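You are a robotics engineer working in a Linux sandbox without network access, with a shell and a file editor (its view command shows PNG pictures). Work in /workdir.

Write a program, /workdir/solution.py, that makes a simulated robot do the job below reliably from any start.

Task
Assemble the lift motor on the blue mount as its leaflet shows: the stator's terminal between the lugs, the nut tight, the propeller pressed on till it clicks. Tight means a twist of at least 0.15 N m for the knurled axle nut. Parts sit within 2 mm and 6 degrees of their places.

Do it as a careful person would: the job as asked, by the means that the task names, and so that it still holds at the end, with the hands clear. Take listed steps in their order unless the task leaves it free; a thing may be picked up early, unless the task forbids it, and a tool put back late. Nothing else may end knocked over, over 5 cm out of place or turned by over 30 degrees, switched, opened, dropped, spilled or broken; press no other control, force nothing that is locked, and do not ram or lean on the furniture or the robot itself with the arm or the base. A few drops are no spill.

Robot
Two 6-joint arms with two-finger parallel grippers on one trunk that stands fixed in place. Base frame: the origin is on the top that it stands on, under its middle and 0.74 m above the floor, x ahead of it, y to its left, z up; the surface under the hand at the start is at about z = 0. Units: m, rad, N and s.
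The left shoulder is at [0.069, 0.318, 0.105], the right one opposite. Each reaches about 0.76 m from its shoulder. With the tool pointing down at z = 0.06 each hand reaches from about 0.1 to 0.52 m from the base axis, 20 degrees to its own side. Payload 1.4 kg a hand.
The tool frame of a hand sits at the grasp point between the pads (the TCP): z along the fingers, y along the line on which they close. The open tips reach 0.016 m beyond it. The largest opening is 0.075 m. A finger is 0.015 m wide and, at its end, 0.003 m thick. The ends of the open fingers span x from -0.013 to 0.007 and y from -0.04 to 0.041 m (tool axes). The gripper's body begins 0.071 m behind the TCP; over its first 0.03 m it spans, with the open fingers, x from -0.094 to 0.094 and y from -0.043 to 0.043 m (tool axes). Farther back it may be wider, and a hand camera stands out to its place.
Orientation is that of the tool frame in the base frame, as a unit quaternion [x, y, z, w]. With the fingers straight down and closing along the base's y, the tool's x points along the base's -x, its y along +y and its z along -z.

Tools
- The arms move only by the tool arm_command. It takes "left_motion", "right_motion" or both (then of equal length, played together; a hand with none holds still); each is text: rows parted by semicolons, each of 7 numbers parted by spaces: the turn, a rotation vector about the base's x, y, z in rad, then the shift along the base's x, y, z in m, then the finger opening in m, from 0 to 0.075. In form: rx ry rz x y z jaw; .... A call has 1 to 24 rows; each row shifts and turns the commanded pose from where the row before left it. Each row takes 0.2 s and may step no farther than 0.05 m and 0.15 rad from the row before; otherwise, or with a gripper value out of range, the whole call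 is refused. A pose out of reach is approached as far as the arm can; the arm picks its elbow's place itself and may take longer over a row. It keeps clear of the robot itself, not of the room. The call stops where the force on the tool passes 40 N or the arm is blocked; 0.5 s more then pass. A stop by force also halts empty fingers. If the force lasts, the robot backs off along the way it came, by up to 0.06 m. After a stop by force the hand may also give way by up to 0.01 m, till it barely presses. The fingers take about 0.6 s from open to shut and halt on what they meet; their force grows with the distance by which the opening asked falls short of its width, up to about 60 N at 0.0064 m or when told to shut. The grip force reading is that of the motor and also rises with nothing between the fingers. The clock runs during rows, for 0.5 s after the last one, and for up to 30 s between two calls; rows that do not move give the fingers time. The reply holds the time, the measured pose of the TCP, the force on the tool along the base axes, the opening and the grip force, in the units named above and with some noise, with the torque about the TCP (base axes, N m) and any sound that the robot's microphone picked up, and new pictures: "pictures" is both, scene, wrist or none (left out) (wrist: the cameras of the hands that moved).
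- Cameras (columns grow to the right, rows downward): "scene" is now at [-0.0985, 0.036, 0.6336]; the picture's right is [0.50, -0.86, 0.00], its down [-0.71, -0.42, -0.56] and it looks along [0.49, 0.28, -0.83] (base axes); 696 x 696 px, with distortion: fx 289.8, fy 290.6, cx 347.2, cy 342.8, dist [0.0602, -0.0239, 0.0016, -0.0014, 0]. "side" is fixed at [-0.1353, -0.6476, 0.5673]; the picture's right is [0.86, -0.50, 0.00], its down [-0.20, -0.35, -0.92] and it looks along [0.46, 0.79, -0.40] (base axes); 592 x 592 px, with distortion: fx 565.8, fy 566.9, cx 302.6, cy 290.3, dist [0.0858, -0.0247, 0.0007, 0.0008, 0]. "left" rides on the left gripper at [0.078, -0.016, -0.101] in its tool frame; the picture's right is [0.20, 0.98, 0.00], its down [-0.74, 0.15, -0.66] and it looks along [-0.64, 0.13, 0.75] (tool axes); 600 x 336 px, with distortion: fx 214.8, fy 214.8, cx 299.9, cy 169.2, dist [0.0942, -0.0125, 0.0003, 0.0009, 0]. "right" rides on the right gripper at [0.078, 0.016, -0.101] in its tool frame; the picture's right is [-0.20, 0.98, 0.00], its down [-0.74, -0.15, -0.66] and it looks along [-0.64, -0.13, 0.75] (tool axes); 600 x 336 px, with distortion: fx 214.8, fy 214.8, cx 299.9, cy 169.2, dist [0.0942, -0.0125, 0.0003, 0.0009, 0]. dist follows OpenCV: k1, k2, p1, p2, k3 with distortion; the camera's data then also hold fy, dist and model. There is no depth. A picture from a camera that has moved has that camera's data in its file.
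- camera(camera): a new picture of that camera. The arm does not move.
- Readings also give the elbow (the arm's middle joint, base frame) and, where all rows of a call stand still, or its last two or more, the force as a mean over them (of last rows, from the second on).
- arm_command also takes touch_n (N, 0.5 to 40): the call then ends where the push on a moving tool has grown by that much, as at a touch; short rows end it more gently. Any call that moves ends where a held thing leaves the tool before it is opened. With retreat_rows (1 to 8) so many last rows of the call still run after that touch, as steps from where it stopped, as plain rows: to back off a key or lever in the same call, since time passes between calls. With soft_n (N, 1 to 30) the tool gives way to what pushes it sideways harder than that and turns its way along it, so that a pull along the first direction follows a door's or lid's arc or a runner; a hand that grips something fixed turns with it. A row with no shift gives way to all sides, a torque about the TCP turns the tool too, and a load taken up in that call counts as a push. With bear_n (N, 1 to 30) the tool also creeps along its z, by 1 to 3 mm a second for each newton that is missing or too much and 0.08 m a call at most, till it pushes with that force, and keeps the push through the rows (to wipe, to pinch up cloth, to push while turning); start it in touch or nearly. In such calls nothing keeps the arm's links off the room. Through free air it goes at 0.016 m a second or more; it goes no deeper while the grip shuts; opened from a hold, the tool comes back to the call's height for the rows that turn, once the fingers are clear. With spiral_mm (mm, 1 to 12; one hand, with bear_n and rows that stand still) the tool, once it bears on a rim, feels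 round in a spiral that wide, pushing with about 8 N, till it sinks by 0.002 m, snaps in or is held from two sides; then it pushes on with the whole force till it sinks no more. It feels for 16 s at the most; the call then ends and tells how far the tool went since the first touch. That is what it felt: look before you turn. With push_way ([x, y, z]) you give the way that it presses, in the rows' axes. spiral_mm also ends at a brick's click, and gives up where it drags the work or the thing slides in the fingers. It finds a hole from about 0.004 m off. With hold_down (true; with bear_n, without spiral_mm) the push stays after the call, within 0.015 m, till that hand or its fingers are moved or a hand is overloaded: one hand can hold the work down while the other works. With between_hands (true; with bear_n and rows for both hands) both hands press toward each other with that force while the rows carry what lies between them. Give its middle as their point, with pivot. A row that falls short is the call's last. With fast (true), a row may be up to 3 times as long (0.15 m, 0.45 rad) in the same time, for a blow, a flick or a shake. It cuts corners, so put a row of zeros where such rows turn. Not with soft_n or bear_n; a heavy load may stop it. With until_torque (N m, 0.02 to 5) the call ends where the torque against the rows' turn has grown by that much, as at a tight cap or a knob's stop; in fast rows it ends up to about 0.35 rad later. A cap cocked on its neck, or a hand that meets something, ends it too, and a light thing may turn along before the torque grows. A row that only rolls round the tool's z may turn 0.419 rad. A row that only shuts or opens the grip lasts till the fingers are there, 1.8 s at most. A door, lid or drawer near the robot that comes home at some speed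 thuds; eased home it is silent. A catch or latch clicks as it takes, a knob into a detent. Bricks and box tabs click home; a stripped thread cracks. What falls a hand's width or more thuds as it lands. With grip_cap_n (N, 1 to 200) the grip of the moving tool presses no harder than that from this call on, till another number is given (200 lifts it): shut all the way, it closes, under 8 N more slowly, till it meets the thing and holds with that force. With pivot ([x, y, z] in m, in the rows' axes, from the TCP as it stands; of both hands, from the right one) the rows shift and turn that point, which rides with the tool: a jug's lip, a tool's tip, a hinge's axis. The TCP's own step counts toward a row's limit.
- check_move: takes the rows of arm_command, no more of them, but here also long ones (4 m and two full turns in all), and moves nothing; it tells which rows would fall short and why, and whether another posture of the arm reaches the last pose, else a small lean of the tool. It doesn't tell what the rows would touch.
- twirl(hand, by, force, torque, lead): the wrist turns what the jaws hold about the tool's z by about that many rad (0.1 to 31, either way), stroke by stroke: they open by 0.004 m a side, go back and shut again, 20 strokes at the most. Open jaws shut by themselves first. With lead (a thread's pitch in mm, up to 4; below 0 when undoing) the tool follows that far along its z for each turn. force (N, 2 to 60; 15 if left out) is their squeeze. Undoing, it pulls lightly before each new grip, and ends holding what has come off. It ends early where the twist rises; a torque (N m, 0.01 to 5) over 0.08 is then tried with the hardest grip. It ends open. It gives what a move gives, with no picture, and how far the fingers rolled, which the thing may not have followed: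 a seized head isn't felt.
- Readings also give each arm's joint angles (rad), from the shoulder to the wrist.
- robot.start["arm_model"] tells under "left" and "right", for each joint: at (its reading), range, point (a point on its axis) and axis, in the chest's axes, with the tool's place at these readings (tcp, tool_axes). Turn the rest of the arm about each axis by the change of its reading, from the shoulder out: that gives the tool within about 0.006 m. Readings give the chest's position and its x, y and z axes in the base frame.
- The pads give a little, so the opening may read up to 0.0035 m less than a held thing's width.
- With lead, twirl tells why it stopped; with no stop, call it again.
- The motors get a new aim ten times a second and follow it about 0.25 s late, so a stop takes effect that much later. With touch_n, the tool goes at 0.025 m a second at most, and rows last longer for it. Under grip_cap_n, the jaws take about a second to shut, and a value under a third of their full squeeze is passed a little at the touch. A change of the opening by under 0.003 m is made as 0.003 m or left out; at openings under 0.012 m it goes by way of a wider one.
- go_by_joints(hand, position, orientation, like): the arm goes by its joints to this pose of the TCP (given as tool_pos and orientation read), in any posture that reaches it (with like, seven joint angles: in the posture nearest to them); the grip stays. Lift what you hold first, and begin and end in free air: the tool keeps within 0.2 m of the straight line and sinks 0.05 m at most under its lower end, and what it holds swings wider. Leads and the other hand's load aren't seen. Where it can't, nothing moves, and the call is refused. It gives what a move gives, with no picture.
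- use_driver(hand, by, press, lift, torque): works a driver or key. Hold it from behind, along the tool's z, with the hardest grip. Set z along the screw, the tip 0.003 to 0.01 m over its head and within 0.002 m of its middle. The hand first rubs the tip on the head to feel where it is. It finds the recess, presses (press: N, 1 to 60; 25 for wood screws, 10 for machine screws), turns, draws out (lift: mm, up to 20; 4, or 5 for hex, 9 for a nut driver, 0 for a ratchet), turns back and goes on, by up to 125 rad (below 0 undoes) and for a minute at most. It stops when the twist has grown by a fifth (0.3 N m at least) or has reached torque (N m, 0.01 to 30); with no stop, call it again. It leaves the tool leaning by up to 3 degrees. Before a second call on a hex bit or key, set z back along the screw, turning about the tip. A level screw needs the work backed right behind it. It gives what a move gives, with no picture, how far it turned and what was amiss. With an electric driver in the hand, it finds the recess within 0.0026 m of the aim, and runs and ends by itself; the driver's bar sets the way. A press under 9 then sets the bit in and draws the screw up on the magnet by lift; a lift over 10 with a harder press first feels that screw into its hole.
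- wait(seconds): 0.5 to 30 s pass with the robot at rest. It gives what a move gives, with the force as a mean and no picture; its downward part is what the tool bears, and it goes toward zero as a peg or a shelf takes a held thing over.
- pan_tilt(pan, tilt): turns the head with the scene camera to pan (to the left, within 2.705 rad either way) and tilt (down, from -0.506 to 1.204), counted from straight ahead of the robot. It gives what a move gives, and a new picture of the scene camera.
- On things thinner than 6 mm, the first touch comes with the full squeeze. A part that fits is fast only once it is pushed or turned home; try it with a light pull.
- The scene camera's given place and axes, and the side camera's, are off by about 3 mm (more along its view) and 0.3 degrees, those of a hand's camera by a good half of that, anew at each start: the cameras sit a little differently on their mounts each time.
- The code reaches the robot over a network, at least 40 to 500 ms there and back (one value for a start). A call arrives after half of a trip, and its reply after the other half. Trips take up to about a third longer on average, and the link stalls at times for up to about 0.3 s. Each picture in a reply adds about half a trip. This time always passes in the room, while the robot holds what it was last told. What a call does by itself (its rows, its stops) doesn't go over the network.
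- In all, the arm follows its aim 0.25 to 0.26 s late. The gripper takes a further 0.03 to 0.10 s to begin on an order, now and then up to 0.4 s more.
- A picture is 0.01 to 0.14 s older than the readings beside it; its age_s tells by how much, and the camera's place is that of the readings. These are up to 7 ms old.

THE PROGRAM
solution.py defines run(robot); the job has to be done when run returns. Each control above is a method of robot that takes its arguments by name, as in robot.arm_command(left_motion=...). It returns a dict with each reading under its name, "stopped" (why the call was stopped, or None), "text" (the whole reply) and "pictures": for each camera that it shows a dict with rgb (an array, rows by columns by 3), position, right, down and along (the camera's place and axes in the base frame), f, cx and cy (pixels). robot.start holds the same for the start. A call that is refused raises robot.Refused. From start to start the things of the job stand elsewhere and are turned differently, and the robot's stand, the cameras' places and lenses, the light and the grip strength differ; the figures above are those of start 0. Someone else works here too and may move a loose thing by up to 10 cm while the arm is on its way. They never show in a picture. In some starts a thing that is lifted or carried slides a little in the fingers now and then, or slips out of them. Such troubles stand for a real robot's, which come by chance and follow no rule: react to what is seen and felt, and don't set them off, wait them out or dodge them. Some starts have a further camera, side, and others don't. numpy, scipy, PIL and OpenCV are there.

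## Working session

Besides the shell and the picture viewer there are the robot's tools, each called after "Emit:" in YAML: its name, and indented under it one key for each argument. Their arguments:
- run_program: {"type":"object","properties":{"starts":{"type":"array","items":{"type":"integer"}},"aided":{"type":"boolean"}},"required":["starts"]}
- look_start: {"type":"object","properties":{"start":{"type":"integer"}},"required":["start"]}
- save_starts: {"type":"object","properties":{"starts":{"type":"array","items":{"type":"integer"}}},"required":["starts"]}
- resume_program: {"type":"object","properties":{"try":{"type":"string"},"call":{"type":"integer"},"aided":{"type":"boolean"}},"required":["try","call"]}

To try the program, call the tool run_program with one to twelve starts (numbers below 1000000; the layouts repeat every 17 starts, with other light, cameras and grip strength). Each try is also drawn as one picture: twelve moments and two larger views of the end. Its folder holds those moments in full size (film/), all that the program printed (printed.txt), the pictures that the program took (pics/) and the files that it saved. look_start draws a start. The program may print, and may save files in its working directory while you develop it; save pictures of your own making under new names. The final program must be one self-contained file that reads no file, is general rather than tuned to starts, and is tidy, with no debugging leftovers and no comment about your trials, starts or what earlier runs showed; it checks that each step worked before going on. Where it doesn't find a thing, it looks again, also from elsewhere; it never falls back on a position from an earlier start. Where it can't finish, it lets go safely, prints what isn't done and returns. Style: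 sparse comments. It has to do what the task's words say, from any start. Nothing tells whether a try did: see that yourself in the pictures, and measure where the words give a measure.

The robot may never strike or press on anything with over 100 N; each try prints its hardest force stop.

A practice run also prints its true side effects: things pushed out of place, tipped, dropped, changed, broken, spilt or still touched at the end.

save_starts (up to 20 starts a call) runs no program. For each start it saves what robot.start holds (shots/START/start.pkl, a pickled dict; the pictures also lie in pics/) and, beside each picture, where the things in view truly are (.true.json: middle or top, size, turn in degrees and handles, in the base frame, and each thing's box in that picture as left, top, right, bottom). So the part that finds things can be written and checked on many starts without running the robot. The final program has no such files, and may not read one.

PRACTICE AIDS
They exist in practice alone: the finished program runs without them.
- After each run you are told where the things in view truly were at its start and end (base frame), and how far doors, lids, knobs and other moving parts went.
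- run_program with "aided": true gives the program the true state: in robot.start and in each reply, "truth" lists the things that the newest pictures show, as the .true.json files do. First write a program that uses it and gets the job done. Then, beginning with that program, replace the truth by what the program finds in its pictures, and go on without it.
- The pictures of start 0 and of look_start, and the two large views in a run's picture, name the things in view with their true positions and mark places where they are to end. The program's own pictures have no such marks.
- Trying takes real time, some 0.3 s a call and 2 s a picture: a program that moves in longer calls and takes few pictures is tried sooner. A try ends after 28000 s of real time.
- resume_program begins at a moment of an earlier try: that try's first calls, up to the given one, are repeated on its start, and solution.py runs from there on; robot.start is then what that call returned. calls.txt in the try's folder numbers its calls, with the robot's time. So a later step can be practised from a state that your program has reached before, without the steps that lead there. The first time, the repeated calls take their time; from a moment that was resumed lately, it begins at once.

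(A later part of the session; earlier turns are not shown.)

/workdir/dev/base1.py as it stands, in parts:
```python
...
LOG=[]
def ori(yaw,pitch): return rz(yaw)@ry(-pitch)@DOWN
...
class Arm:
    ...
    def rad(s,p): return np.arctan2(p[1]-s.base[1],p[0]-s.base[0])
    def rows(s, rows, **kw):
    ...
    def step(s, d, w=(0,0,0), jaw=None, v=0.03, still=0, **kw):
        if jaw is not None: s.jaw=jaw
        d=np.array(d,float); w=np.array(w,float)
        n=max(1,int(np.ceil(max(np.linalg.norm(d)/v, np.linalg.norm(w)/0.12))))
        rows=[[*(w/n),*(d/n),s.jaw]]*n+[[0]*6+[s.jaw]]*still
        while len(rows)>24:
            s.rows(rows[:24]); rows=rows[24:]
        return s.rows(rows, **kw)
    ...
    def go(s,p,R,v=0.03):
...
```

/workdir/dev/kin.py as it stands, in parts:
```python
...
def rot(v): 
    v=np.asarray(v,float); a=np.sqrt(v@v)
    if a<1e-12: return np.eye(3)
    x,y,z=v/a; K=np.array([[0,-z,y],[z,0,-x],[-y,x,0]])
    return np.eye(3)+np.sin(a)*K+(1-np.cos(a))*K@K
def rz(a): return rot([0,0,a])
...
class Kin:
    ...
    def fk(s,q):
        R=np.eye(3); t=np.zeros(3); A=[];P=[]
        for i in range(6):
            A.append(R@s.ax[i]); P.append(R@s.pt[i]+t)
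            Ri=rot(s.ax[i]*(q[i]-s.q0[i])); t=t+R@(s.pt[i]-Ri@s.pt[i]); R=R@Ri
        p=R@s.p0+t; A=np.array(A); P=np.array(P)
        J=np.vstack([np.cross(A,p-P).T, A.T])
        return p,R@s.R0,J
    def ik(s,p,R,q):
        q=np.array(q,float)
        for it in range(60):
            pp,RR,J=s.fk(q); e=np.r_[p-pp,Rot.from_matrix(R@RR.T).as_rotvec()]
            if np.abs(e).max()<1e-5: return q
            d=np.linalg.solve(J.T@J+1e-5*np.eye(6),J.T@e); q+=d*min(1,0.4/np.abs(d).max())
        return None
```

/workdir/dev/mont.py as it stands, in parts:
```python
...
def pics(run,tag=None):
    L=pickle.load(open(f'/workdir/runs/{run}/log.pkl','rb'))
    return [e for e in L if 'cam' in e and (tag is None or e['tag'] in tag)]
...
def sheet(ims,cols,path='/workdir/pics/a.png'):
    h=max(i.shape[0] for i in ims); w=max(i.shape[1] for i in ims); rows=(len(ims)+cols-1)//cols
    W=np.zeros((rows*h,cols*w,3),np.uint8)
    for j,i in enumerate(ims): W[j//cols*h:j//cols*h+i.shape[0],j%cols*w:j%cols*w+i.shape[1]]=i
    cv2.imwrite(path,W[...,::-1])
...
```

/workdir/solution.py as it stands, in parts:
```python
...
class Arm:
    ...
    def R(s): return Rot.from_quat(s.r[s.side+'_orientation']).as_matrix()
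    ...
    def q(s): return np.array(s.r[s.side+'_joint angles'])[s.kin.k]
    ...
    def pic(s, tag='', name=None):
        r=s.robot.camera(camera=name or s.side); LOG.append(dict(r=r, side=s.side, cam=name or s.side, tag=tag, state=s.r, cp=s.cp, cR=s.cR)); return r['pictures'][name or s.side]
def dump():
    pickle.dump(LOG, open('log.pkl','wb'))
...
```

View /workdir/pics/a.png

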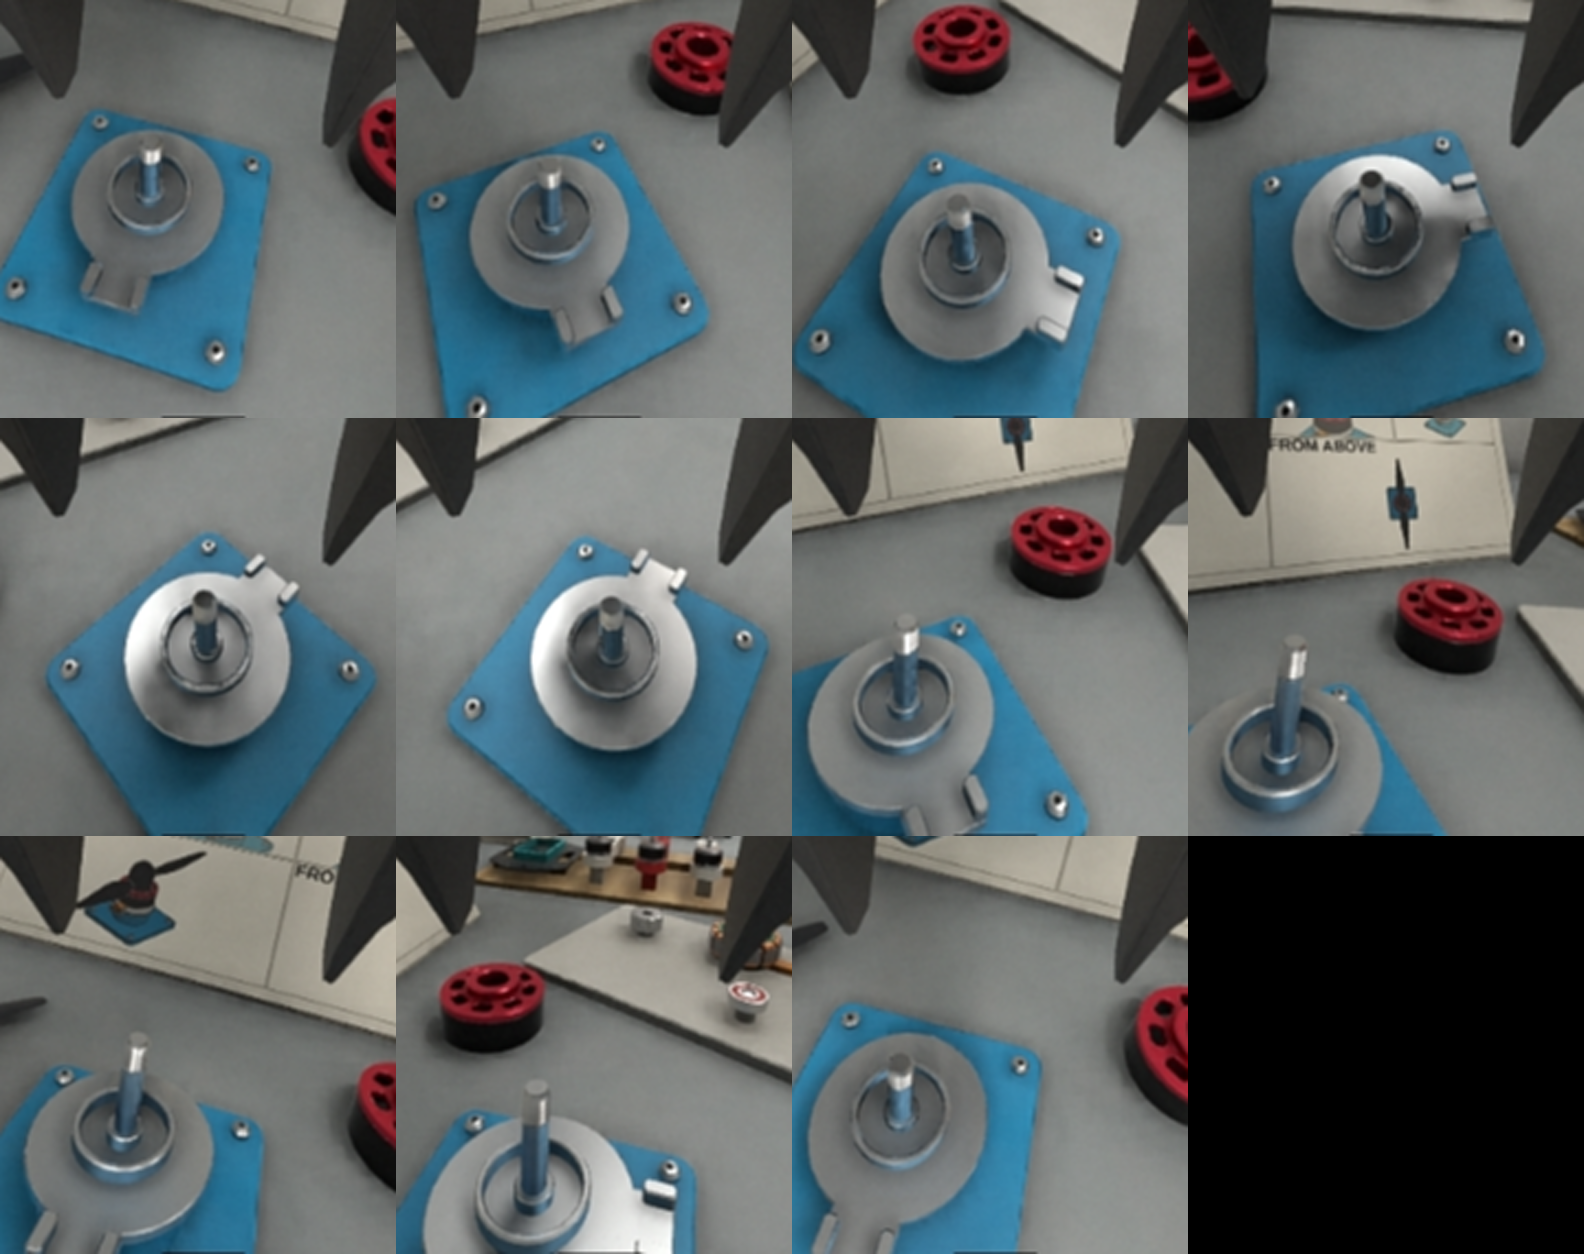

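View /workdir/pics/b.png

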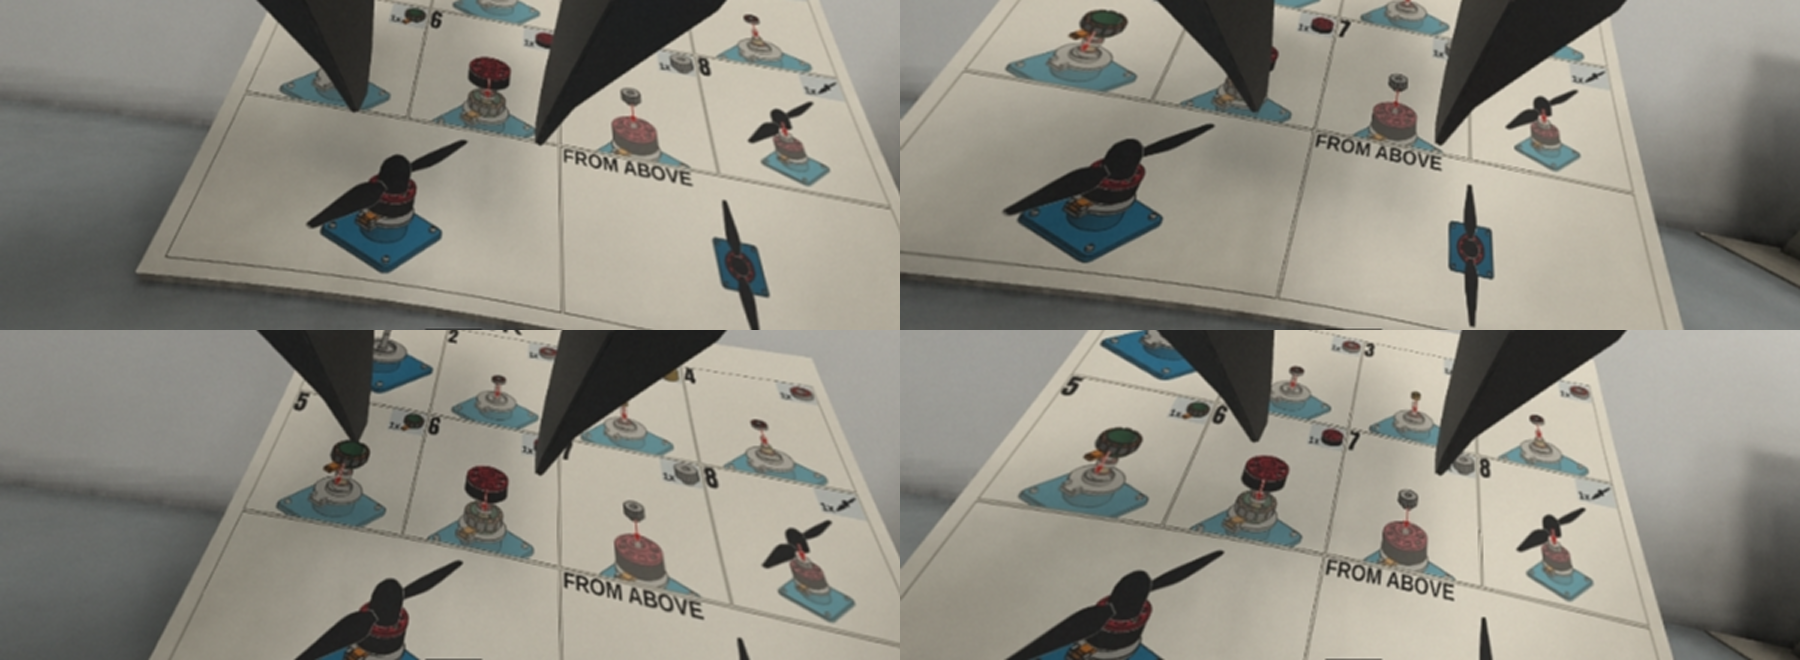

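View /workdir/pics/c.png

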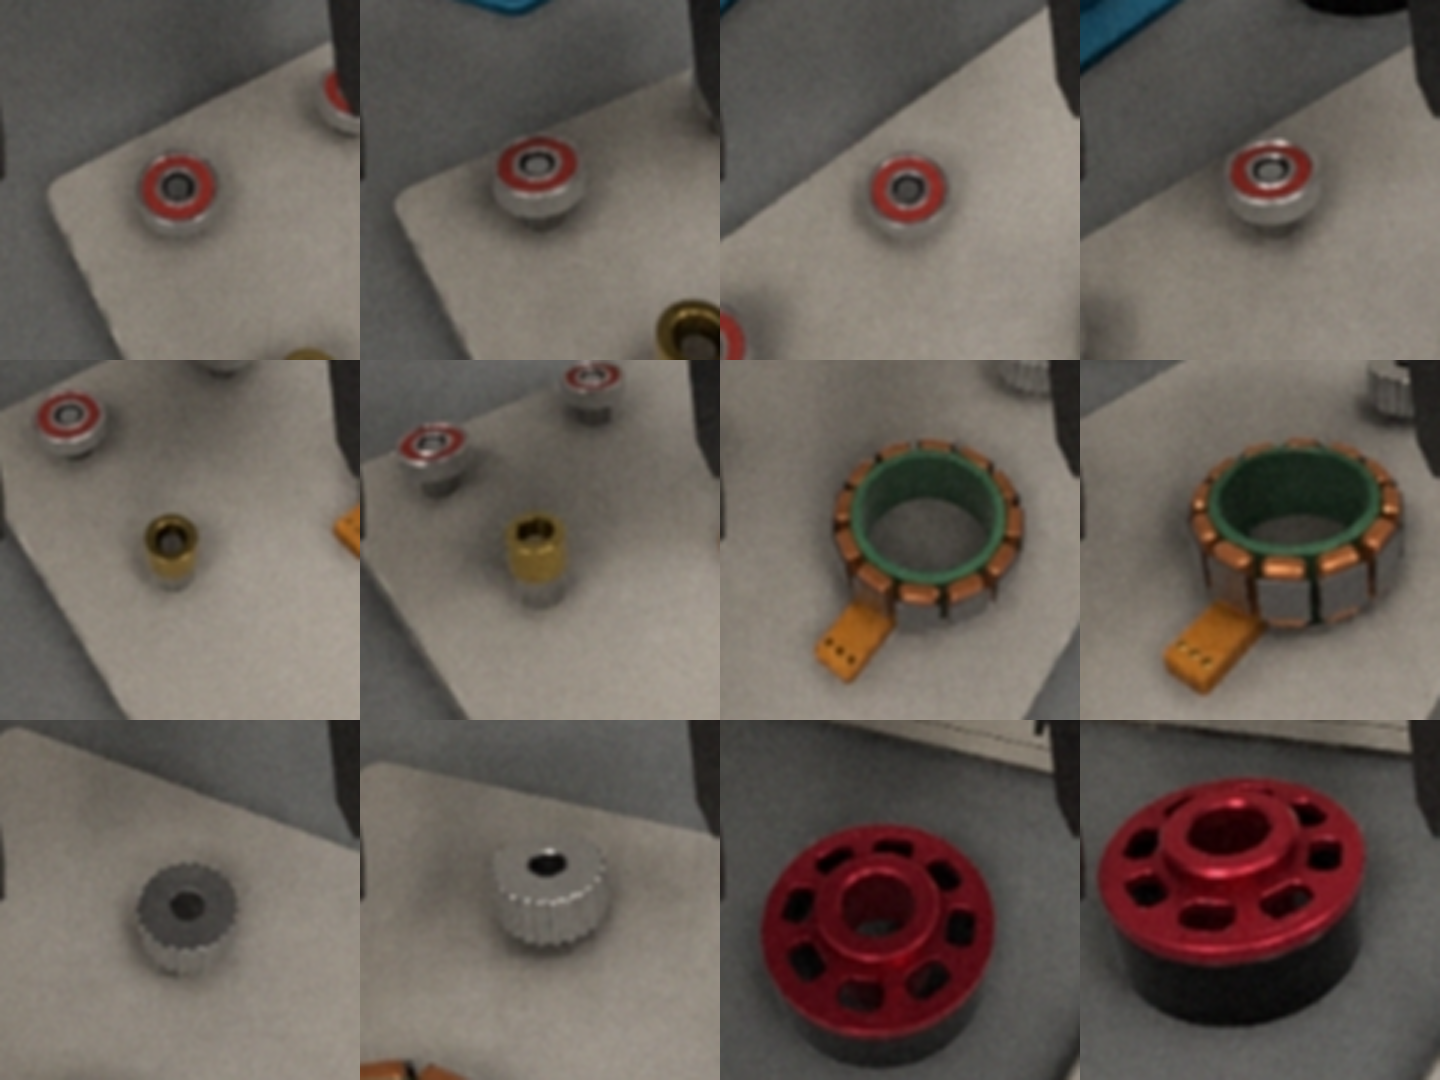

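```bash
cd /workdir/dev
cat > vis0.py <<'EOF'
import numpy as np, cv2
from kin import *
from scipy.ndimage import map_coordinates
np.set_printoptions(precision=4, suppress=True, linewidth=180)
def rv(R): return Rot.from_matrix(R).as_rotvec()
class View:
    def __init__(s,pic):
        s.rgb=pic['rgb']; s.t=np.array(pic['position'],float)
        s.R=Rot.from_matrix(np.array([pic['right'],pic['down'],pic['along']]).T).as_matrix()
        s.K=np.array([[pic['f'],0,pic['cx']],[0,pic.get('fy',pic['f']),pic['cy']],[0,0,1]]); s.dist=np.array(pic['dist'],float)
    def pix(s,C):
        x=C[...,0]/C[...,2]; y=C[...,1]/C[...,2]; r2=np.minimum(x*x+y*y,4); k1,k2,p1,p2,k3=s.dist
        g=1+r2*(k1+r2*(k2+r2*k3))
        return np.stack([(x*g+2*p1*x*y+p2*(r2+2*x*x))*s.K[0,0]+s.K[0,2],(y*g+p1*(r2+2*y*y)+2*p2*x*y)*s.K[1,1]+s.K[1,2]],-1)
    def proj(s,P): return s.pix((np.asarray(P)-s.t)@s.R)
    def ray(s,uv):
        n=cv2.undistortPointsIter(np.array(uv,float).reshape(-1,1,2),s.K,s.dist,None,None,(3,30,1e-8)).reshape(-1,2)
        return np.c_[n,np.ones(len(n))]@s.R.T
    def back(s,uv,z):
        d=s.ray(uv); return s.t+d*((z-s.t[2])/d[:,2:])
    def ortho(s,c,half,res,img=None):
        g=np.arange(-half,half+res/2,res); X,Y=np.meshgrid(g,g,indexing='ij')
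        uv=s.proj(np.stack([c[0]-X,c[1]-Y,np.full_like(X,c[2])],-1)).astype(np.float32)
        return cv2.remap(s.rgb if img is None else img,uv[...,0],uv[...,1],cv2.INTER_CUBIC)
def blue(rgb):
    f=rgb.astype(np.float32); return (f[...,2]-f[...,0])
def sample(img,uv): return map_coordinates(img,[uv[...,1],uv[...,0]],order=1,mode='nearest')
EOF
cat > /tmp/t.py <<'EOF'
import sys; sys.path.insert(0,'/workdir/dev')
from vis0 import *; from mont import *
from scipy.optimize import least_squares
E=pics('004_start1',['mount','hyst'])
M=np.array([0.367,0.045,0])
def plate(cam,h=0.05,t=0.006):
    P=[];N=[]
    for k in range(4):
        n=rz(k*np.pi/2)@[1,0,0]; a=rz(k*np.pi/2)@[0,1,0]
        z=0 if cam@n>h else t
        for u in np.linspace(-0.04,0.04,25): P.append(n*h+a*u+[0,0,z]); N.append(n)
    return np.array(P),np.array(N)
out=[]
for e in E:
    v=View(im(e)); t0,R0=v.t.copy(),v.R.copy(); B=cv2.GaussianBlur(blue(v.rgb),(0,0),0.8); G=v.rgb.mean(2)
    for L in (25,15,8,4,2,2):
        P,N=plate(v.t-M); P=P+M; uv=v.proj(P); n=v.proj(P+N*1e-4)-uv
        tt=v.proj(P+np.cross([0,0,1],N)*1e-4)-uv; nn=np.c_[tt[:,1],-tt[:,0]]; nn/=np.linalg.norm(nn,axis=1)[:,None]; nn*=np.sign((nn*n).sum(1))[:,None]
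        s=np.arange(-L-1,L+1.01,0.25); pr=sample(B,uv[:,None]+s[None,:,None]*nn[:,None]); g=pr[:,:-4]-pr[:,4:]; k=g.argmax(1); off=s[2:-2][k]
        tg=uv+off[:,None]*nn
        ok=(g.max(1)>10)&(uv[:,1]>5)&(sample(G,tg+3*nn)>55)&(k>0)&(k<g.shape[1]-1)
        t1,R1=v.t.copy(),v.R.copy()
        def res(x):
            v.t=t1+x[:3]; v.R=rot(x[3:])@R1
            return np.r_[((v.proj(P[ok])-tg[ok])*nn[ok]).sum(1),(v.t-t0)/0.03,rv(v.R@R0.T)/0.2]
        r=least_squares(res,np.zeros(6),loss='cauchy',f_scale=max(0.4,L/6),x_scale=[1e-3]*3+[1e-2]*3); rr=res(r.x)
    st=e['state']; p=np.array(st['left_tool_pos']); pt=v.t+v.R@R0.T@(p-t0)
    print(ok.sum(),'%.2f'%np.median(abs(rr)),'dTCP',((pt-p)*1000).round(1),'dR',np.degrees(rv(v.R@R0.T)).round(2),st['left_joint angles'])
    out.append(v)
pickle.dump(out,open('/tmp/views.pkl','wb'))
for z,nm in ((0.007,'a'),):
    sheet([np.vstack([v.ortho(M+[0,0,zz],0.06,0.0004) for zz in (0.007,0.022,0.03)]) for v in [out[i] for i in (0,2,4,5,8)]],5)
EOF
python3 /tmp/t.py
```

```text
100 0.23 dTCP [ -3.9 -11.9   1.6] dR [-2.92 -3.04  3.38] [0.634, 0.621, 0.0, 1.031, 1.452, 1.562, 0.625]
89 0.23 dTCP [ -7.  -14.5   0.7] dR [-1.93 -2.78  3.66] [0.688, 0.627, 0.0, 1.016, 1.436, 1.56, 0.005]
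74 0.10 dTCP [ -7.3 -11.4   0.6] dR [-3.17 -1.67  3.42] [0.754, 0.634, 0.0, 1.009, 1.445, 1.562, -0.627]
76 0.24 dTCP [-9.9 -9.3  0.5] dR [-2.65 -2.35  3.57] [0.794, 0.572, 0.0, 1.15, 1.436, 1.562, -1.283]
78 0.03 dTCP [-8.9 -7.5  1.4] dR [-2.6  -2.29  3.7 ] [0.798, 0.473, 0.0, 1.297, 1.393, 1.562, -1.808]
77 0.01 dTCP [-7.7 -7.7  2.2] dR [-2.2  -2.03  3.65] [0.799, 0.429, 0.0, 1.36, 1.372, 1.567, -2.044]
51 0.22 dTCP [ -6.7 -14.1   4.3] dR [-3.7  -1.41  2.52] [0.709, 0.38, 0.0, 1.401, 1.052, 1.574, -0.024]
30 0.13 dTCP [ -3.9 -11.3   9. ] dR [-4.41  0.86  0.96] [0.707, 0.141, 0.0, 1.785, 0.646, 1.578, -0.021]
45 0.14 dTCP [ -4.6 -14.    6.2] dR [-4.16 -2.06  3.04] [0.768, 0.262, 0.0, 1.585, 0.923, 1.915, 0.681]
35 0.16 dTCP [-7.8 -9.9  6. ] dR [-2.33 -0.64  2.51] [0.623, 0.276, 0.0, 1.557, 0.976, 1.19, -0.89]
68 0.18 dTCP [ -1.9 -14.8   1.1] dR [-1.95 -2.12  3.33] [0.595, 0.728, 0.0, 0.846, 1.491, 1.56, 0.564]
52 0.21 dTCP [ -6.2 -13.8   4.1] dR [-2.96 -1.95  3.26] [0.693, 0.377, 0.0, 1.421, 1.031, 1.581, -0.003]
52 0.22 dTCP [ -6.3 -13.4   4.1] dR [-3.48 -1.68  2.78] [0.689, 0.379, 0.0, 1.419, 1.033, 1.581, -0.01]
51 0.15 dTCP [ -6.4 -14.9   4.6] dR [-2.95 -1.47  2.6 ] [0.688, 0.38, 0.0, 1.41, 1.033, 1.581, -0.016]
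51 0.15 dTCP [ -6.1 -14.2   4.8] dR [-3.14 -1.48  2.69] [0.689, 0.379, 0.0, 1.41, 1.033, 1.581, -0.017]
51 0.13 dTCP [ -4.4 -12.4   4.6] dR [-3.55 -1.07  2.58] [0.691, 0.377, 0.0, 1.412, 1.031, 1.581, -0.016]
53 0.14 dTCP [ -3.5 -12.2   4.1] dR [-3.63 -1.1   2.77] [0.695, 0.375, 0.0, 1.422, 1.031, 1.581, -0.016]
53 0.06 dTCP [ -6.6 -14.4   4.4] dR [-2.78 -1.78  2.9 ] [0.693, 0.367, 0.0, 1.438, 1.028, 1.581, -0.017]
53 0.19 dTCP [ -6.5 -14.3   4.3] dR [-3.31 -1.69  2.82] [0.689, 0.358, 0.0, 1.449, 1.026, 1.581, -0.017]
54 0.20 dTCP [ -7.1 -15.2   4.5] dR [-2.8  -1.9   2.86] [0.682, 0.347, 0.0, 1.468, 1.018, 1.581, -0.021]
53 0.16 dTCP [ -6.  -13.2   3.9] dR [-3.35 -1.82  2.99] [0.686, 0.346, 0.0, 1.466, 1.019, 1.581, -0.021]
53 0.22 dTCP [ -5.6 -12.9   4.2] dR [-3.12 -1.94  3.15] [0.688, 0.346, 0.0, 1.466, 1.019, 1.581, -0.021]
52 0.17 dTCP [ -6.2 -12.7   4.3] dR [-3.31 -2.04  3.04] [0.695, 0.346, 0.0, 1.461, 1.019, 1.581, -0.019]
51 0.18 dTCP [ -2.8 -11.2   4.6] dR [-4.05 -0.65  2.51] [0.695, 0.346, 0.0, 1.447, 1.021, 1.581, -0.019]
52 0.17 dTCP [ -7.  -13.5   4.2] dR [-3.07 -2.3   3.28] [0.695, 0.347, 0.0, 1.431, 1.033, 1.581, -0.019]
49 0.07 dTCP [ -2.9 -10.2   4.4] dR [-4.33 -0.81  2.57] [0.695, 0.347, 0.0, 1.408, 1.051, 1.581, -0.019]
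49 0.20 dTCP [ -2.4 -10.3   4.5] dR [-4.29 -0.65  2.49] [0.696, 0.347, 0.0, 1.408, 1.052, 1.581, -0.019]
49 0.18 dTCP [ -4.7 -12.6   4.7] dR [-3.46 -1.46  2.85] [0.696, 0.347, 0.0, 1.41, 1.049, 1.581, -0.019]
49 0.24 dTCP [ -1.8 -11.6   5.1] dR [-3.87 -0.25  2.28] [0.696, 0.347, 0.0, 1.428, 1.031, 1.581, -0.017]
```

View /workdir/pics/a.png

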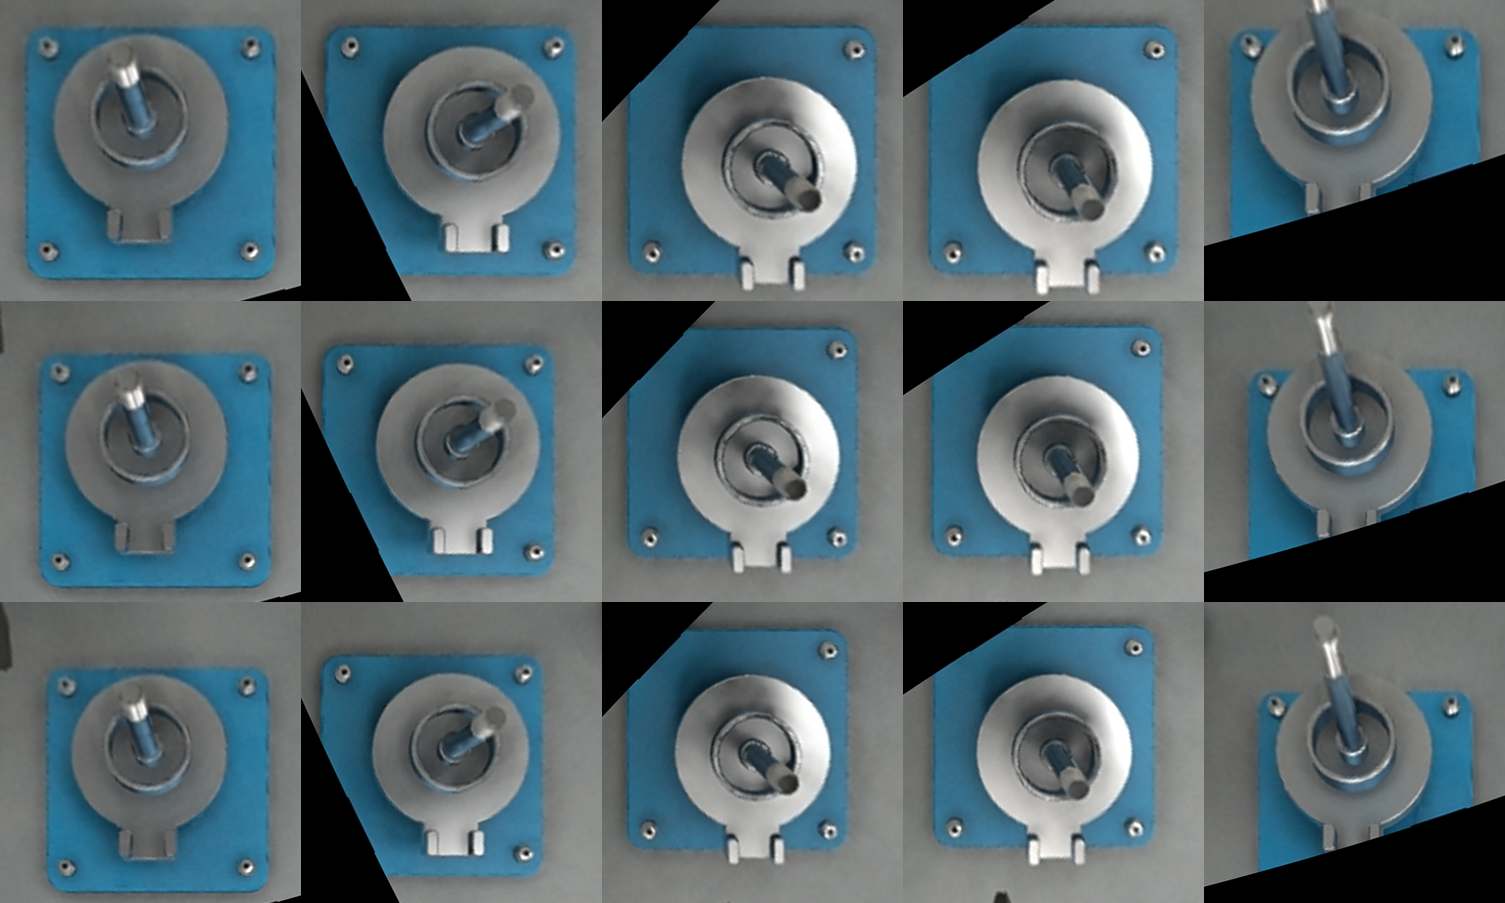

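```bash
cd /workdir/dev; cat > ba.py <<'EOF'
from vis0 import *; from mont import *
from scipy.optimize import least_squares
V=pickle.load(open('/tmp/views.pkl','rb'))
M=np.array([0.367,0.045,0])
names=['t','zb','s','zs','rf','zf','zfl','bias']
g=np.array([0.006,0.0,0.04,0.009,0.029,0.033,0.029,0.0])
def model(cam,g):
    t,zb,s,zs,rf,zf,zfl,b=g; h=0.05
    P=[];N=[];K=[]
    for k in range(4):
        n=rz(k*np.pi/2)@[1,0,0]; a=rz(k*np.pi/2)@[0,1,0]
        z=zb if cam@n>h else t
        for u in np.linspace(-0.04,0.04,33): P.append(n*h+a*u+[0,0,z]); N.append(n); K.append(0)
    for a in np.radians(np.arange(-145,146,4)):
        n=np.array([np.cos(a),np.sin(a),0]); z=zfl if cam@n>rf else zf
        P.append(n*rf+[0,0,z]); N.append(-n); K.append(1)
    S=np.array([[i*s,j*s,zs] for i in (-1,1) for j in (-1,1)])
    return np.array(P)+M,np.array(N),np.array(K),S+M
def measure(v,g,L):
    B=cv2.GaussianBlur(blue(v.rgb),(0,0),0.8); G=v.rgb.astype(np.float32).mean(2)
    P,N,K,S=model(v.t-M,g); uv=v.proj(P); n=v.proj(P+N*1e-4)-uv
    tt=v.proj(P+np.cross([0,0,1],N)*1e-4)-uv; nn=np.c_[tt[:,1],-tt[:,0]]; nn/=np.linalg.norm(nn,axis=1)[:,None]; nn*=np.sign((nn*n).sum(1))[:,None]
    s=np.arange(-L-1,L+1.01,0.1); pr=sample(B,uv[:,None]+s[None,:,None]*nn[:,None]); gg=pr[:,:-20]-pr[:,20:]; k=gg.argmax(1); off=s[10:-10][k]
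    tg=uv+off[:,None]*nn
    ok=(gg.max(1)>25)&(uv[:,1]>5)&(sample(G,tg+3*nn)>55)&(k>0)&(k<gg.shape[1]-1)
    su=v.proj(S); st=su.copy(); sok=np.zeros(4,bool)
    D=cv2.GaussianBlur(G,(0,0),2.0)-cv2.GaussianBlur(G,(0,0),0.8)
    D=cv2.resize(D,None,fx=1,fy=1)
    for i,u in enumerate(su):
        if u[1]<8: continue
        a=np.arange(-2.5,2.51,0.1); X,Y=np.meshgrid(a,a); Q=np.stack([X+u[0],Y+u[1]],-1)
        d=map_coordinates(D,[Q[...,1],Q[...,0]],order=3); j=np.unravel_index(d.argmax(),d.shape)
        if d.max()>8 and 0<j[0]<50 and 0<j[1]<50: st[i]=Q[j]; sok[i]=True
    return tg,nn,ok,st,sok,(v.t-M).copy()
for it,L in enumerate((5,3,2,2)):
    ms=[measure(v,g,L) for v in V]; st=[(v.t.copy(),v.R.copy()) for v in V]
    def resv(i,x,g):
        v=V[i]; tg,nn,ok,s,sok,cam=ms[i]; v.t=st[i][0]+x[:3]; v.R=rot(x[3:])@st[i][1]
        P,N,K,S=model(cam,g)
        return np.r_[((v.proj(P[ok])-tg[ok])*nn[ok]).sum(1)-g[-1]*1000,2*(v.proj(S[sok])-s[sok]).ravel()]
    n=len(V); X=np.zeros((n,6))
    for gn in range(8):
        H=np.zeros((6*n+8,6*n+8)); b=np.zeros(6*n+8); allr=[]
        for i in range(n):
            r=resv(i,X[i],g); J=np.array([(resv(i,X[i]+d[:6],g+d[6:])-r)/1e-6 for d in np.eye(14)*1e-6]).T
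            w=1/(1+(r/(0.15*L))**2); ix=np.r_[6*i:6*i+6,6*n:6*n+8]; H[np.ix_(ix,ix)]+=J.T@(J*w[:,None]); b[ix]-=J.T@(r*w); allr.append(r)
        H[6*n+1,6*n+1]+=1e12
        d=np.linalg.solve(H+np.eye(len(H))*1e2,b); X+=d[:6*n].reshape(n,6); g=g+d[6*n:]
    for i in range(n): resv(i,X[i],g)
    print(dict(zip(names,(g*1000).round(2))),np.median(abs(np.concatenate(allr))),sum(m[4].sum() for m in ms))
E=pics('004_start1',['mount','hyst'])
for e,v in zip(E,V):
    v0=View(im(e)); p=np.array(e['state']['left_tool_pos']); pt=v.t+v.R@v0.R.T@(p-v0.t)
    print('dTCP',((pt-p)*1000).round(1),'dR',np.degrees(rv(v.R@v0.R.T)).round(2),(p*1000).round(1))
pickle.dump(V,open('/tmp/views2.pkl','wb'))
EOF
python3 ba.py
```

```text
{'t': np.float64(2.38), 'zb': np.float64(0.0), 's': np.float64(39.99), 'zs': np.float64(7.52), 'rf': np.float64(30.97), 'zf': np.float64(26.91), 'zfl': np.float64(27.06), 'bias': np.float64(0.09)} 0.138355175022007 67
{'t': np.float64(2.37), 'zb': np.float64(0.0), 's': np.float64(40.05), 'zs': np.float64(7.55), 'rf': np.float64(31.14), 'zf': np.float64(26.96), 'zfl': np.float64(27.19), 'bias': np.float64(-0.01)} 0.1336774887223268 75
{'t': np.float64(2.34), 'zb': np.float64(0.0), 's': np.float64(40.05), 'zs': np.float64(7.57), 'rf': np.float64(31.15), 'zf': np.float64(26.98), 'zfl': np.float64(27.23), 'bias': np.float64(-0.02)} 0.11985211959785752 76
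{'t': np.float64(2.38), 'zb': np.float64(0.0), 's': np.float64(40.06), 'zs': np.float64(7.57), 'rf': np.float64(31.17), 'zf': np.float64(27.02), 'zfl': np.float64(27.25), 'bias': np.float64(-0.03)} 0.12971707515533548 76
dTCP [ -2.5 -12.7  -2.4] dR [-2.56 -2.63  3.36] [363.5  43.8 118.5]
dTCP [ -5.7 -13.4  -3.3] dR [-2.45 -2.46  3.59] [364.3  47.8 118.5]
dTCP [ -8.8 -12.7  -3.6] dR [-2.8  -2.47  3.69] [369.8  42.2 117.5]
dTCP [-9.8 -9.9 -3.5] dR [-2.54 -2.36  3.69] [367.8  45.4 108.9]
dTCP [-9.  -7.8 -2.1] dR [-2.45 -2.32  3.63] [367.1  44.2 109.2]
dTCP [-8.3 -7.1 -1.3] dR [-2.48 -2.25  3.68] [364.7  41.6 109.9]
dTCP [ -7.8 -15.4   0.9] dR [-3.09 -1.73  2.66] [365.6  40.3 115.3]
dTCP [ -8.1 -14.4   4.9] dR [-3.3  -0.72  2.03] [365.8  41.7 111.3]
dTCP [ -3.6 -14.    2.4] dR [-4.14 -1.88  2.87] [365.6  46.6 114.9]
dTCP [ -9.4 -10.7   2.5] dR [-1.95 -1.23  2.76] [364.5  44.5 116.7]
dTCP [ -3.9 -14.   -2. ] dR [-2.38 -2.85  3.03] [395.4  42.3 118.9]
dTCP [ -6.1 -13.5   0.7] dR [-3.07 -1.84  3.04] [370.1  45.5 111.3]
dTCP [ -7.2 -14.2   0.9] dR [-3.06 -1.87  2.9 ] [371.3  46.5 111.6]
dTCP [ -7.3 -14.5   0.9] dR [-3.17 -1.94  2.85] [373.   45.8 113.3]
dTCP [ -6.5 -14.2   0.9] dR [-3.19 -1.69  2.83] [373.2  45.6 113.8]
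dTCP [ -5.9 -13.4   0.9] dR [-3.17 -1.73  3.03] [372.1  44.7 113.8]
dTCP [ -5.9 -13.5   0.7] dR [-3.04 -1.93  3.01] [370.   45.5 111.9]
dTCP [ -6.6 -13.8   0.7] dR [-3.11 -1.93  2.97] [368.2  47.7 111.2]
dTCP [ -7.1 -14.7   1. ] dR [-3.09 -1.81  2.72] [366.9  50.1 111.4]
dTCP [ -6.9 -14.6   0.8] dR [-3.08 -1.89  2.78] [366.7  53.9 110.3]
dTCP [ -6.6 -13.6   0.7] dR [-3.06 -1.89  2.88] [366.   53.1 111.1]
dTCP [ -5.8 -12.9   0.8] dR [-3.08 -1.89  3.02] [365.6  52.2 111.3]
dTCP [ -5.7 -12.9   0.9] dR [-3.19 -1.73  2.93] [364.8  49.4 112.6]
dTCP [ -5.7 -13.2   1.2] dR [-3.2  -1.62  2.91] [367.1  47.4 116.2]
dTCP [ -5.7 -13.1   0.8] dR [-3.21 -1.75  3.02] [367.3  47.1 120.3]
dTCP [ -6.  -12.9   1. ] dR [-3.27 -1.81  2.93] [368.1  46.5 125.8]
dTCP [ -6.5 -13.2   1.3] dR [-3.09 -1.94  2.98] [367.7  46.6 125.8]
dTCP [ -5.8 -13.2   1.2] dR [-3.19 -1.85  2.96] [368.3  45.8 125.8]
dTCP [ -6.3 -13.5   1.3] dR [-3.11 -2.01  2.99] [368.2  45.6 121.5]
```

```bash
cd /workdir/dev; python3 -c "import matplotlib; print(matplotlib.__version__)"; python3 -c "import torch" ; python3 -c "import sklearn"; python3 -c "import numba"; which gcc; cat > /tmp/t.py <<'EOF'
import sys; sys.path.insert(0,'/workdir/dev')
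from vis0 import *; import pickle
L=pickle.load(open('/workdir/runs/004_start1/log.pkl','rb'))
s=pickle.load(open('/workdir/shots/1/start.pkl','rb'))
for side in ('left','right'):
    K=Kin(s,side); print(side); qp=None
    for i,e in enumerate(L):
        if 'rows' in e and e['side']==side:
            r=e['r']; q=np.array(r[side+'_joint angles'])[K.k]; p,R,J=K.fk(q)
            qm=K.ik(np.array(r[side+'_tool_pos']),Rot.from_quat(r[side+'_orientation']).as_matrix(),q)
            qc=K.ik(e['cp'],e['cR'],q)
            tau=J.T@np.r_[r[side+'_ft_force'],r[side+'_ft_force'] if 0 else r[side+'_moment']]
            if qp is not None and (i<16 or 32<i<54 or (side=='right' and i%2==0)): print(i,'dq',((q-qp)*1000).round().astype(int),'lag',((qc-q)*1000).round().astype(int),'tau',(-tau).round(2))
            qp=q
EOF
python3 /tmp/t.py
```

```text
left
1 dq [ 6  3 -4  5  3 25] lag [ -7  19 -16   6   7   2] tau [ 0.46 -0.96 -2.   -1.58 -0.3   0.29]
3 dq [  54    6  -15  -16   -2 -595] lag [  6  24 -26   4  11 -35] tau [ 0.75 -1.13 -1.94 -1.4  -0.31  0.06]
4 dq [  0   0   0   0   0 -25] lag [  6  24 -26   4  11 -10] tau [-0.16 -0.68 -1.51 -1.23  0.1  -0.06]
6 dq [  66    7   -9    7    2 -607] lag [  5   4  10  14  11 -35] tau [ 0.11  0.95  1.12  0.61 -0.08  0.07]
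7 dq [  0   0   2   2   0 -25] lag [  5   4   8  12  11 -10] tau [ 0.04  0.84  1.16  0.75 -0.07  0.05]
9 dq [  38  -60  138   -9    0 -645] lag [  7 -24  14  -5   9 -23] tau [-0.1   0.5   1.46  1.23 -0.08  0.18]
10 dq [  2  -2   3   0   0 -11] lag [  5 -22  11  -5   9 -12] tau [ 0.08  0.67  1.54  1.18 -0.15  0.2 ]
12 dq [   4  -97  142  -40    0 -501] lag [  2 -28  23 -17   9 -34] tau [-0.14  0.53  1.57  1.22 -0.05  0.17]
13 dq [  0  -2   5  -3   0 -24] lag [  2 -26  18 -14   9 -10] tau [-0.58  0.42  1.33  1.05  0.14  0.17]
15 dq [   0  -38   56  -16    0 -229] lag [-1  0 -2  0 -1  1] tau [-0.09  0.56  1.45  1.07 -0.03  0.14]
33 dq [-2  0 -2  0  3 26] lag [ -7 -36  96 -74   5  24] tau [-0.27 -0.69 -1.52 -1.39 -0.01  0.17]
35 dq [  98 -351  575 -444   21 -545] lag [  0 -46  74 -82 -10 -19] tau [ 0.3   0.64  1.53  1.09 -0.11  0.02]
36 dq [  0   0   1 -16   0 -21] lag [ -3 -40  65 -63 -11  -1] tau [ 0.44  0.07  0.9   0.84 -0.18  0.04]
37 dq [ 0  0 -1  0  0 -1] lag [ -7 -33  57 -61 -13  -3] tau [-0.06 -0.49  0.04  0.35  0.06 -0.08]
39 dq [-2  0  0  2  0 -4] lag [ -8 -27  49 -61 -14  -2] tau [ 0.06 -0.11 -0.27 -0.22 -0.02 -0.02]
40 dq [-2  2 -2  0  0 -3] lag [ -9 -23  42 -59 -15  -2] tau [-0.33 -0.97 -1.46 -0.84  0.13 -0.01]
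42 dq [-1  0 -7  0  0 -2] lag [-11 -17  41 -56 -16  -3] tau [ 0.16 -0.62 -1.39 -0.98 -0.04 -0.05]
43 dq [ 0  1 -2  0  0 -4] lag [-15 -11  34 -54 -17  -2] tau [-0.2  -0.73 -1.87 -1.4   0.11 -0.07]
45 dq [ 0 -1  0  0  0 -1] lag [-11 -17  43 -56 -16   2] tau [-0.49 -0.73 -1.2  -0.74  0.21 -0.09]
46 dq [1 0 0 0 0 0] lag [ -9 -23  51 -59 -15   5] tau [-0.32 -0.11 -0.38 -0.31  0.16 -0.07]
48 dq [0 0 2 0 0 1] lag [ -6 -29  58 -61 -14   7] tau [-0.16  0.04  0.24  0.22  0.09 -0.04]
49 dq [ 2 -2  0 -2  0  0] lag [ -5 -33  66 -61 -13  10] tau [-0.27  0.26  0.96  0.78  0.1  -0.06]
51 dq [2 0 2 0 0 0] lag [ -3 -40  73 -63 -11  13] tau [ 0.19  0.54  1.54  1.13 -0.08  0.05]
52 dq [ 2 -2  8  0  0  0] lag [ -2 -44  73 -66 -10  16] tau [ 0.37  0.3   1.42  1.21 -0.15  0.05]
right
110 dq [-181  396 -459  389   -2   -5] lag [ -5  14 -21  39   7  12] tau [-0.14 -0.3  -1.19 -0.89  0.14 -0.01]
116 dq [101   9 -35 362  -1  -2] lag [  8   9 -13  25   5   9] tau [ 0.24 -0.13 -0.94 -0.63 -0.15  0.07]
122 dq [-307  389 -356  304   -3   -7] lag [ -7  11 -19  29   5  10] tau [-0.18 -0.27 -0.92 -0.57  0.16 -0.03]
128 dq [-181  550 -609  380   -2   -7] lag [ -3  25 -34  47   4  14] tau [-0.22 -0.72 -1.16 -0.52  0.13 -0.02]
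134 dq [  234   681 -1005   487     7    16] lag [  7  18 -12  11  -5  -7] tau [-0.05 -0.83 -1.55 -1.35 -0.02 -0.02]Traceback (most recent call last):
  File "<string>", line 1, in <module>
    import matplotlib; print(matplotlib.__version__)
    ^^^^^^^^^^^^^^^^^
ModuleNotFoundError: No module named 'matplotlib'
Traceback (most recent call last):
  File "<string>", line 1, in <module>
    import torch
ModuleNotFoundError: No module named 'torch'
Traceback (most recent call last):
  File "<string>", line 1, in <module>
    import sklearn
ModuleNotFoundError: No module named 'sklearn'
Traceback (most recent call last):
  File "<string>", line 1, in <module>
    import numba
ModuleNotFoundError: No module named 'numba'
which: no gcc in (/usr/local/sbin:/usr/local/bin:/usr/sbin:/usr/bin:/sbin:/bin)
```

```bash
cd /workdir; cat > dev/e3.py <<'EOF'
def jstep(A,qc,dq,still=0):
    p0,R0,_=A.kin.fk(qc); p1,R1,_=A.kin.fk(qc+dq)
    A.rows([[*rv(R1@R0.T),*(p1-p0),A.jaw]]+[[0]*6+[A.jaw]]*still)
    return qc+dq
def run(robot):
  try:
    for side,P in (('left',[0.35,0.06,0.115]),('right',[0.365,0.03,0.115]),('left',[0.22,0.2,0.09])):
        A=run.__dict__.setdefault(side,Arm(robot,side))
        A.go(P,ori(A.rad(P),0.35)); A.step([0,0,0])
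        qc=A.kin.ik(A.cp,A.cR,A.q)
        st=np.array([0.0015,0.003,0.003,0.003,0.003,0.003])*np.array([1,1,-1,1,1,1])
        for sg,n in ((1,10),(-1,20),(1,20),(-1,10)):
            for i in range(n):
                qc=jstep(A,qc,sg*st); LOG[-1]['qc']=qc; LOG[-1]['tag']=side+str(P)
        A.go([0.3,0.3*(1 if side=='left' else -1),0.13],ori(0,0.2))
  finally: dump()
EOF
cat dev/kin.py dev/base1.py dev/e3.py > solution.py
```

```text
(no output)
```

Emit:
run_program:
  starts: [3]

```text
start 3: the program ran to its end; ended at 191 s after 189 calls; force stops 0; side effects: none; picture: runs/005_start3/film.png
truly, at the start (base frame, m): ball bearing middle [0.307, -0.085, 0.022], turned 93.0 degrees; ball bearing middle [0.367, -0.083, 0.022], turned 93.0 degrees; brass bearing spacer middle [0.31, -0.14, 0.023], turned 93.0 degrees; copper-wound stator middle [0.388, -0.159, 0.019], turned -87.0 degrees; rotor bell middle [0.194, -0.111, 0.014], turned -178.0 degrees; knurled axle nut middle [0.486, -0.167, 0.018], turned 93.0 degrees; spinner propeller middle [0.241, 0.139, 0.02], turned -66.0 degrees; red motor arm middle [0.374, -0.37, 0.039], turned 90.0 degrees; white motor arm middle [0.43, -0.37, 0.039], turned 90.0 degrees; white motor arm middle [0.318, -0.37, 0.039], turned 90.0 degrees; arm board middle [0.397, -0.37, 0.009], turned -90.0 degrees; top plate middle [0.512, -0.37, 0.023], turned 0.0 degrees; red motor arm middle [0.262, -0.37, 0.039], turned 90.0 degrees; motor parts board middle [0.399, -0.126, 0.012], turned -87.0 degrees; lift motor leaflet middle [0.64, 0.013, 0.133], turned -91.0 degrees; quadcopter hub plate middle [0.375, -0.67, 0.024], turned -90.0 degrees
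truly, at the end (base frame, m): ball bearing middle [0.307, -0.085, 0.022], turned 93.0 degrees; ball bearing middle [0.367, -0.083, 0.022], turned 93.0 degrees; brass bearing spacer middle [0.31, -0.14, 0.023], turned 93.0 degrees; copper-wound stator middle [0.388, -0.159, 0.019], turned -87.0 degrees; rotor bell middle [0.194, -0.111, 0.014], turned -178.0 degrees; knurled axle nut middle [0.486, -0.167, 0.018], turned 93.0 degrees; spinner propeller middle [0.241, 0.139, 0.02], turned -66.0 degrees; white motor arm middle [0.318, -0.37, 0.039], turned 90.0 degrees; red motor arm middle [0.262, -0.37, 0.039], turned 90.0 degrees; red motor arm middle [0.374, -0.37, 0.039], turned 90.0 degrees; white motor arm middle [0.43, -0.37, 0.039], turned 90.0 degrees; arm board middle [0.397, -0.37, 0.009], turned -90.0 degrees; motor parts board middle [0.399, -0.126, 0.012], turned -87.0 degrees; top plate middle [0.512, -0.37, 0.023], turned 0.0 degrees; quadcopter hub plate middle [0.375, -0.67, 0.024], turned -90.0 degrees; red signal plug middle [-0.088, 0.311, 0.007], turned 0.0 degrees
```

```bash
cd /workdir/dev; cat > plot.py <<'EOF'
import numpy as np, cv2
COL=[(200,0,0),(0,140,0),(0,0,220),(200,120,0),(150,0,150),(0,150,150)]
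def panel(series,w=260,h=220,title='',line=True):
    I=np.full((h,w,3),255,np.uint8); xs=np.concatenate([s[0] for s in series]); ys=np.concatenate([s[1] for s in series])
    x0,x1,y0,y1=xs.min(),xs.max()+1e-9,ys.min(),ys.max()+1e-9
    f=lambda x,y:np.c_[35+(np.array(x)-x0)/(x1-x0)*(w-42),h-15-(np.array(y)-y0)/(y1-y0)*(h-32)].round().astype(np.int32)
    if y0<0<y1: cv2.polylines(I,[f([x0,x1],[0,0])],False,(190,190,190))
    for k,(x,y) in enumerate(series):
        p=f(x,y)
        if line: cv2.polylines(I,[p],False,COL[k%6],1,cv2.LINE_AA)
        for a in p: cv2.circle(I,tuple(int(b) for b in a),1,COL[k%6],-1)
    for t,o in (('%.3g'%y1,(0,22)),('%.3g'%y0,(0,h-15)),('%.3g'%x0,(30,h-2)),('%.3g'%x1,(w-40,h-2)),(title,(50,11))): cv2.putText(I,t,o,0,0.38,(0,0,0),1,cv2.LINE_AA)
    return I
EOF
cat > /tmp/t.py <<'EOF'
import sys; sys.path.insert(0,'/workdir/dev')
from vis0 import *; import pickle; from plot import *; from mont import sheet
L=pickle.load(open('/workdir/runs/005_start3/log.pkl','rb'))
s=pickle.load(open('/workdir/shots/3/start.pkl','rb'))
P=[]
for tag in dict.fromkeys(e.get('tag') for e in L if e.get('tag')):
    E=[e for e in L if e.get('tag')==tag]; side=E[0]['side']; K=Kin(s,side)
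    q=np.array([np.array(e['r'][side+'_joint angles'])[K.k] for e in E]); qc=np.array([e['qc'] for e in E])
    for j in range(6): P.append(panel([((qc[:,j]-qc[:,j].mean())*1000,(q[:,j]-qc[:,j].mean())*1000)],title=tag[:5]+' j%d'%(j+1)))
sheet(P,6)
EOF
python3 /tmp/t.py
```

```text
(no output)
```

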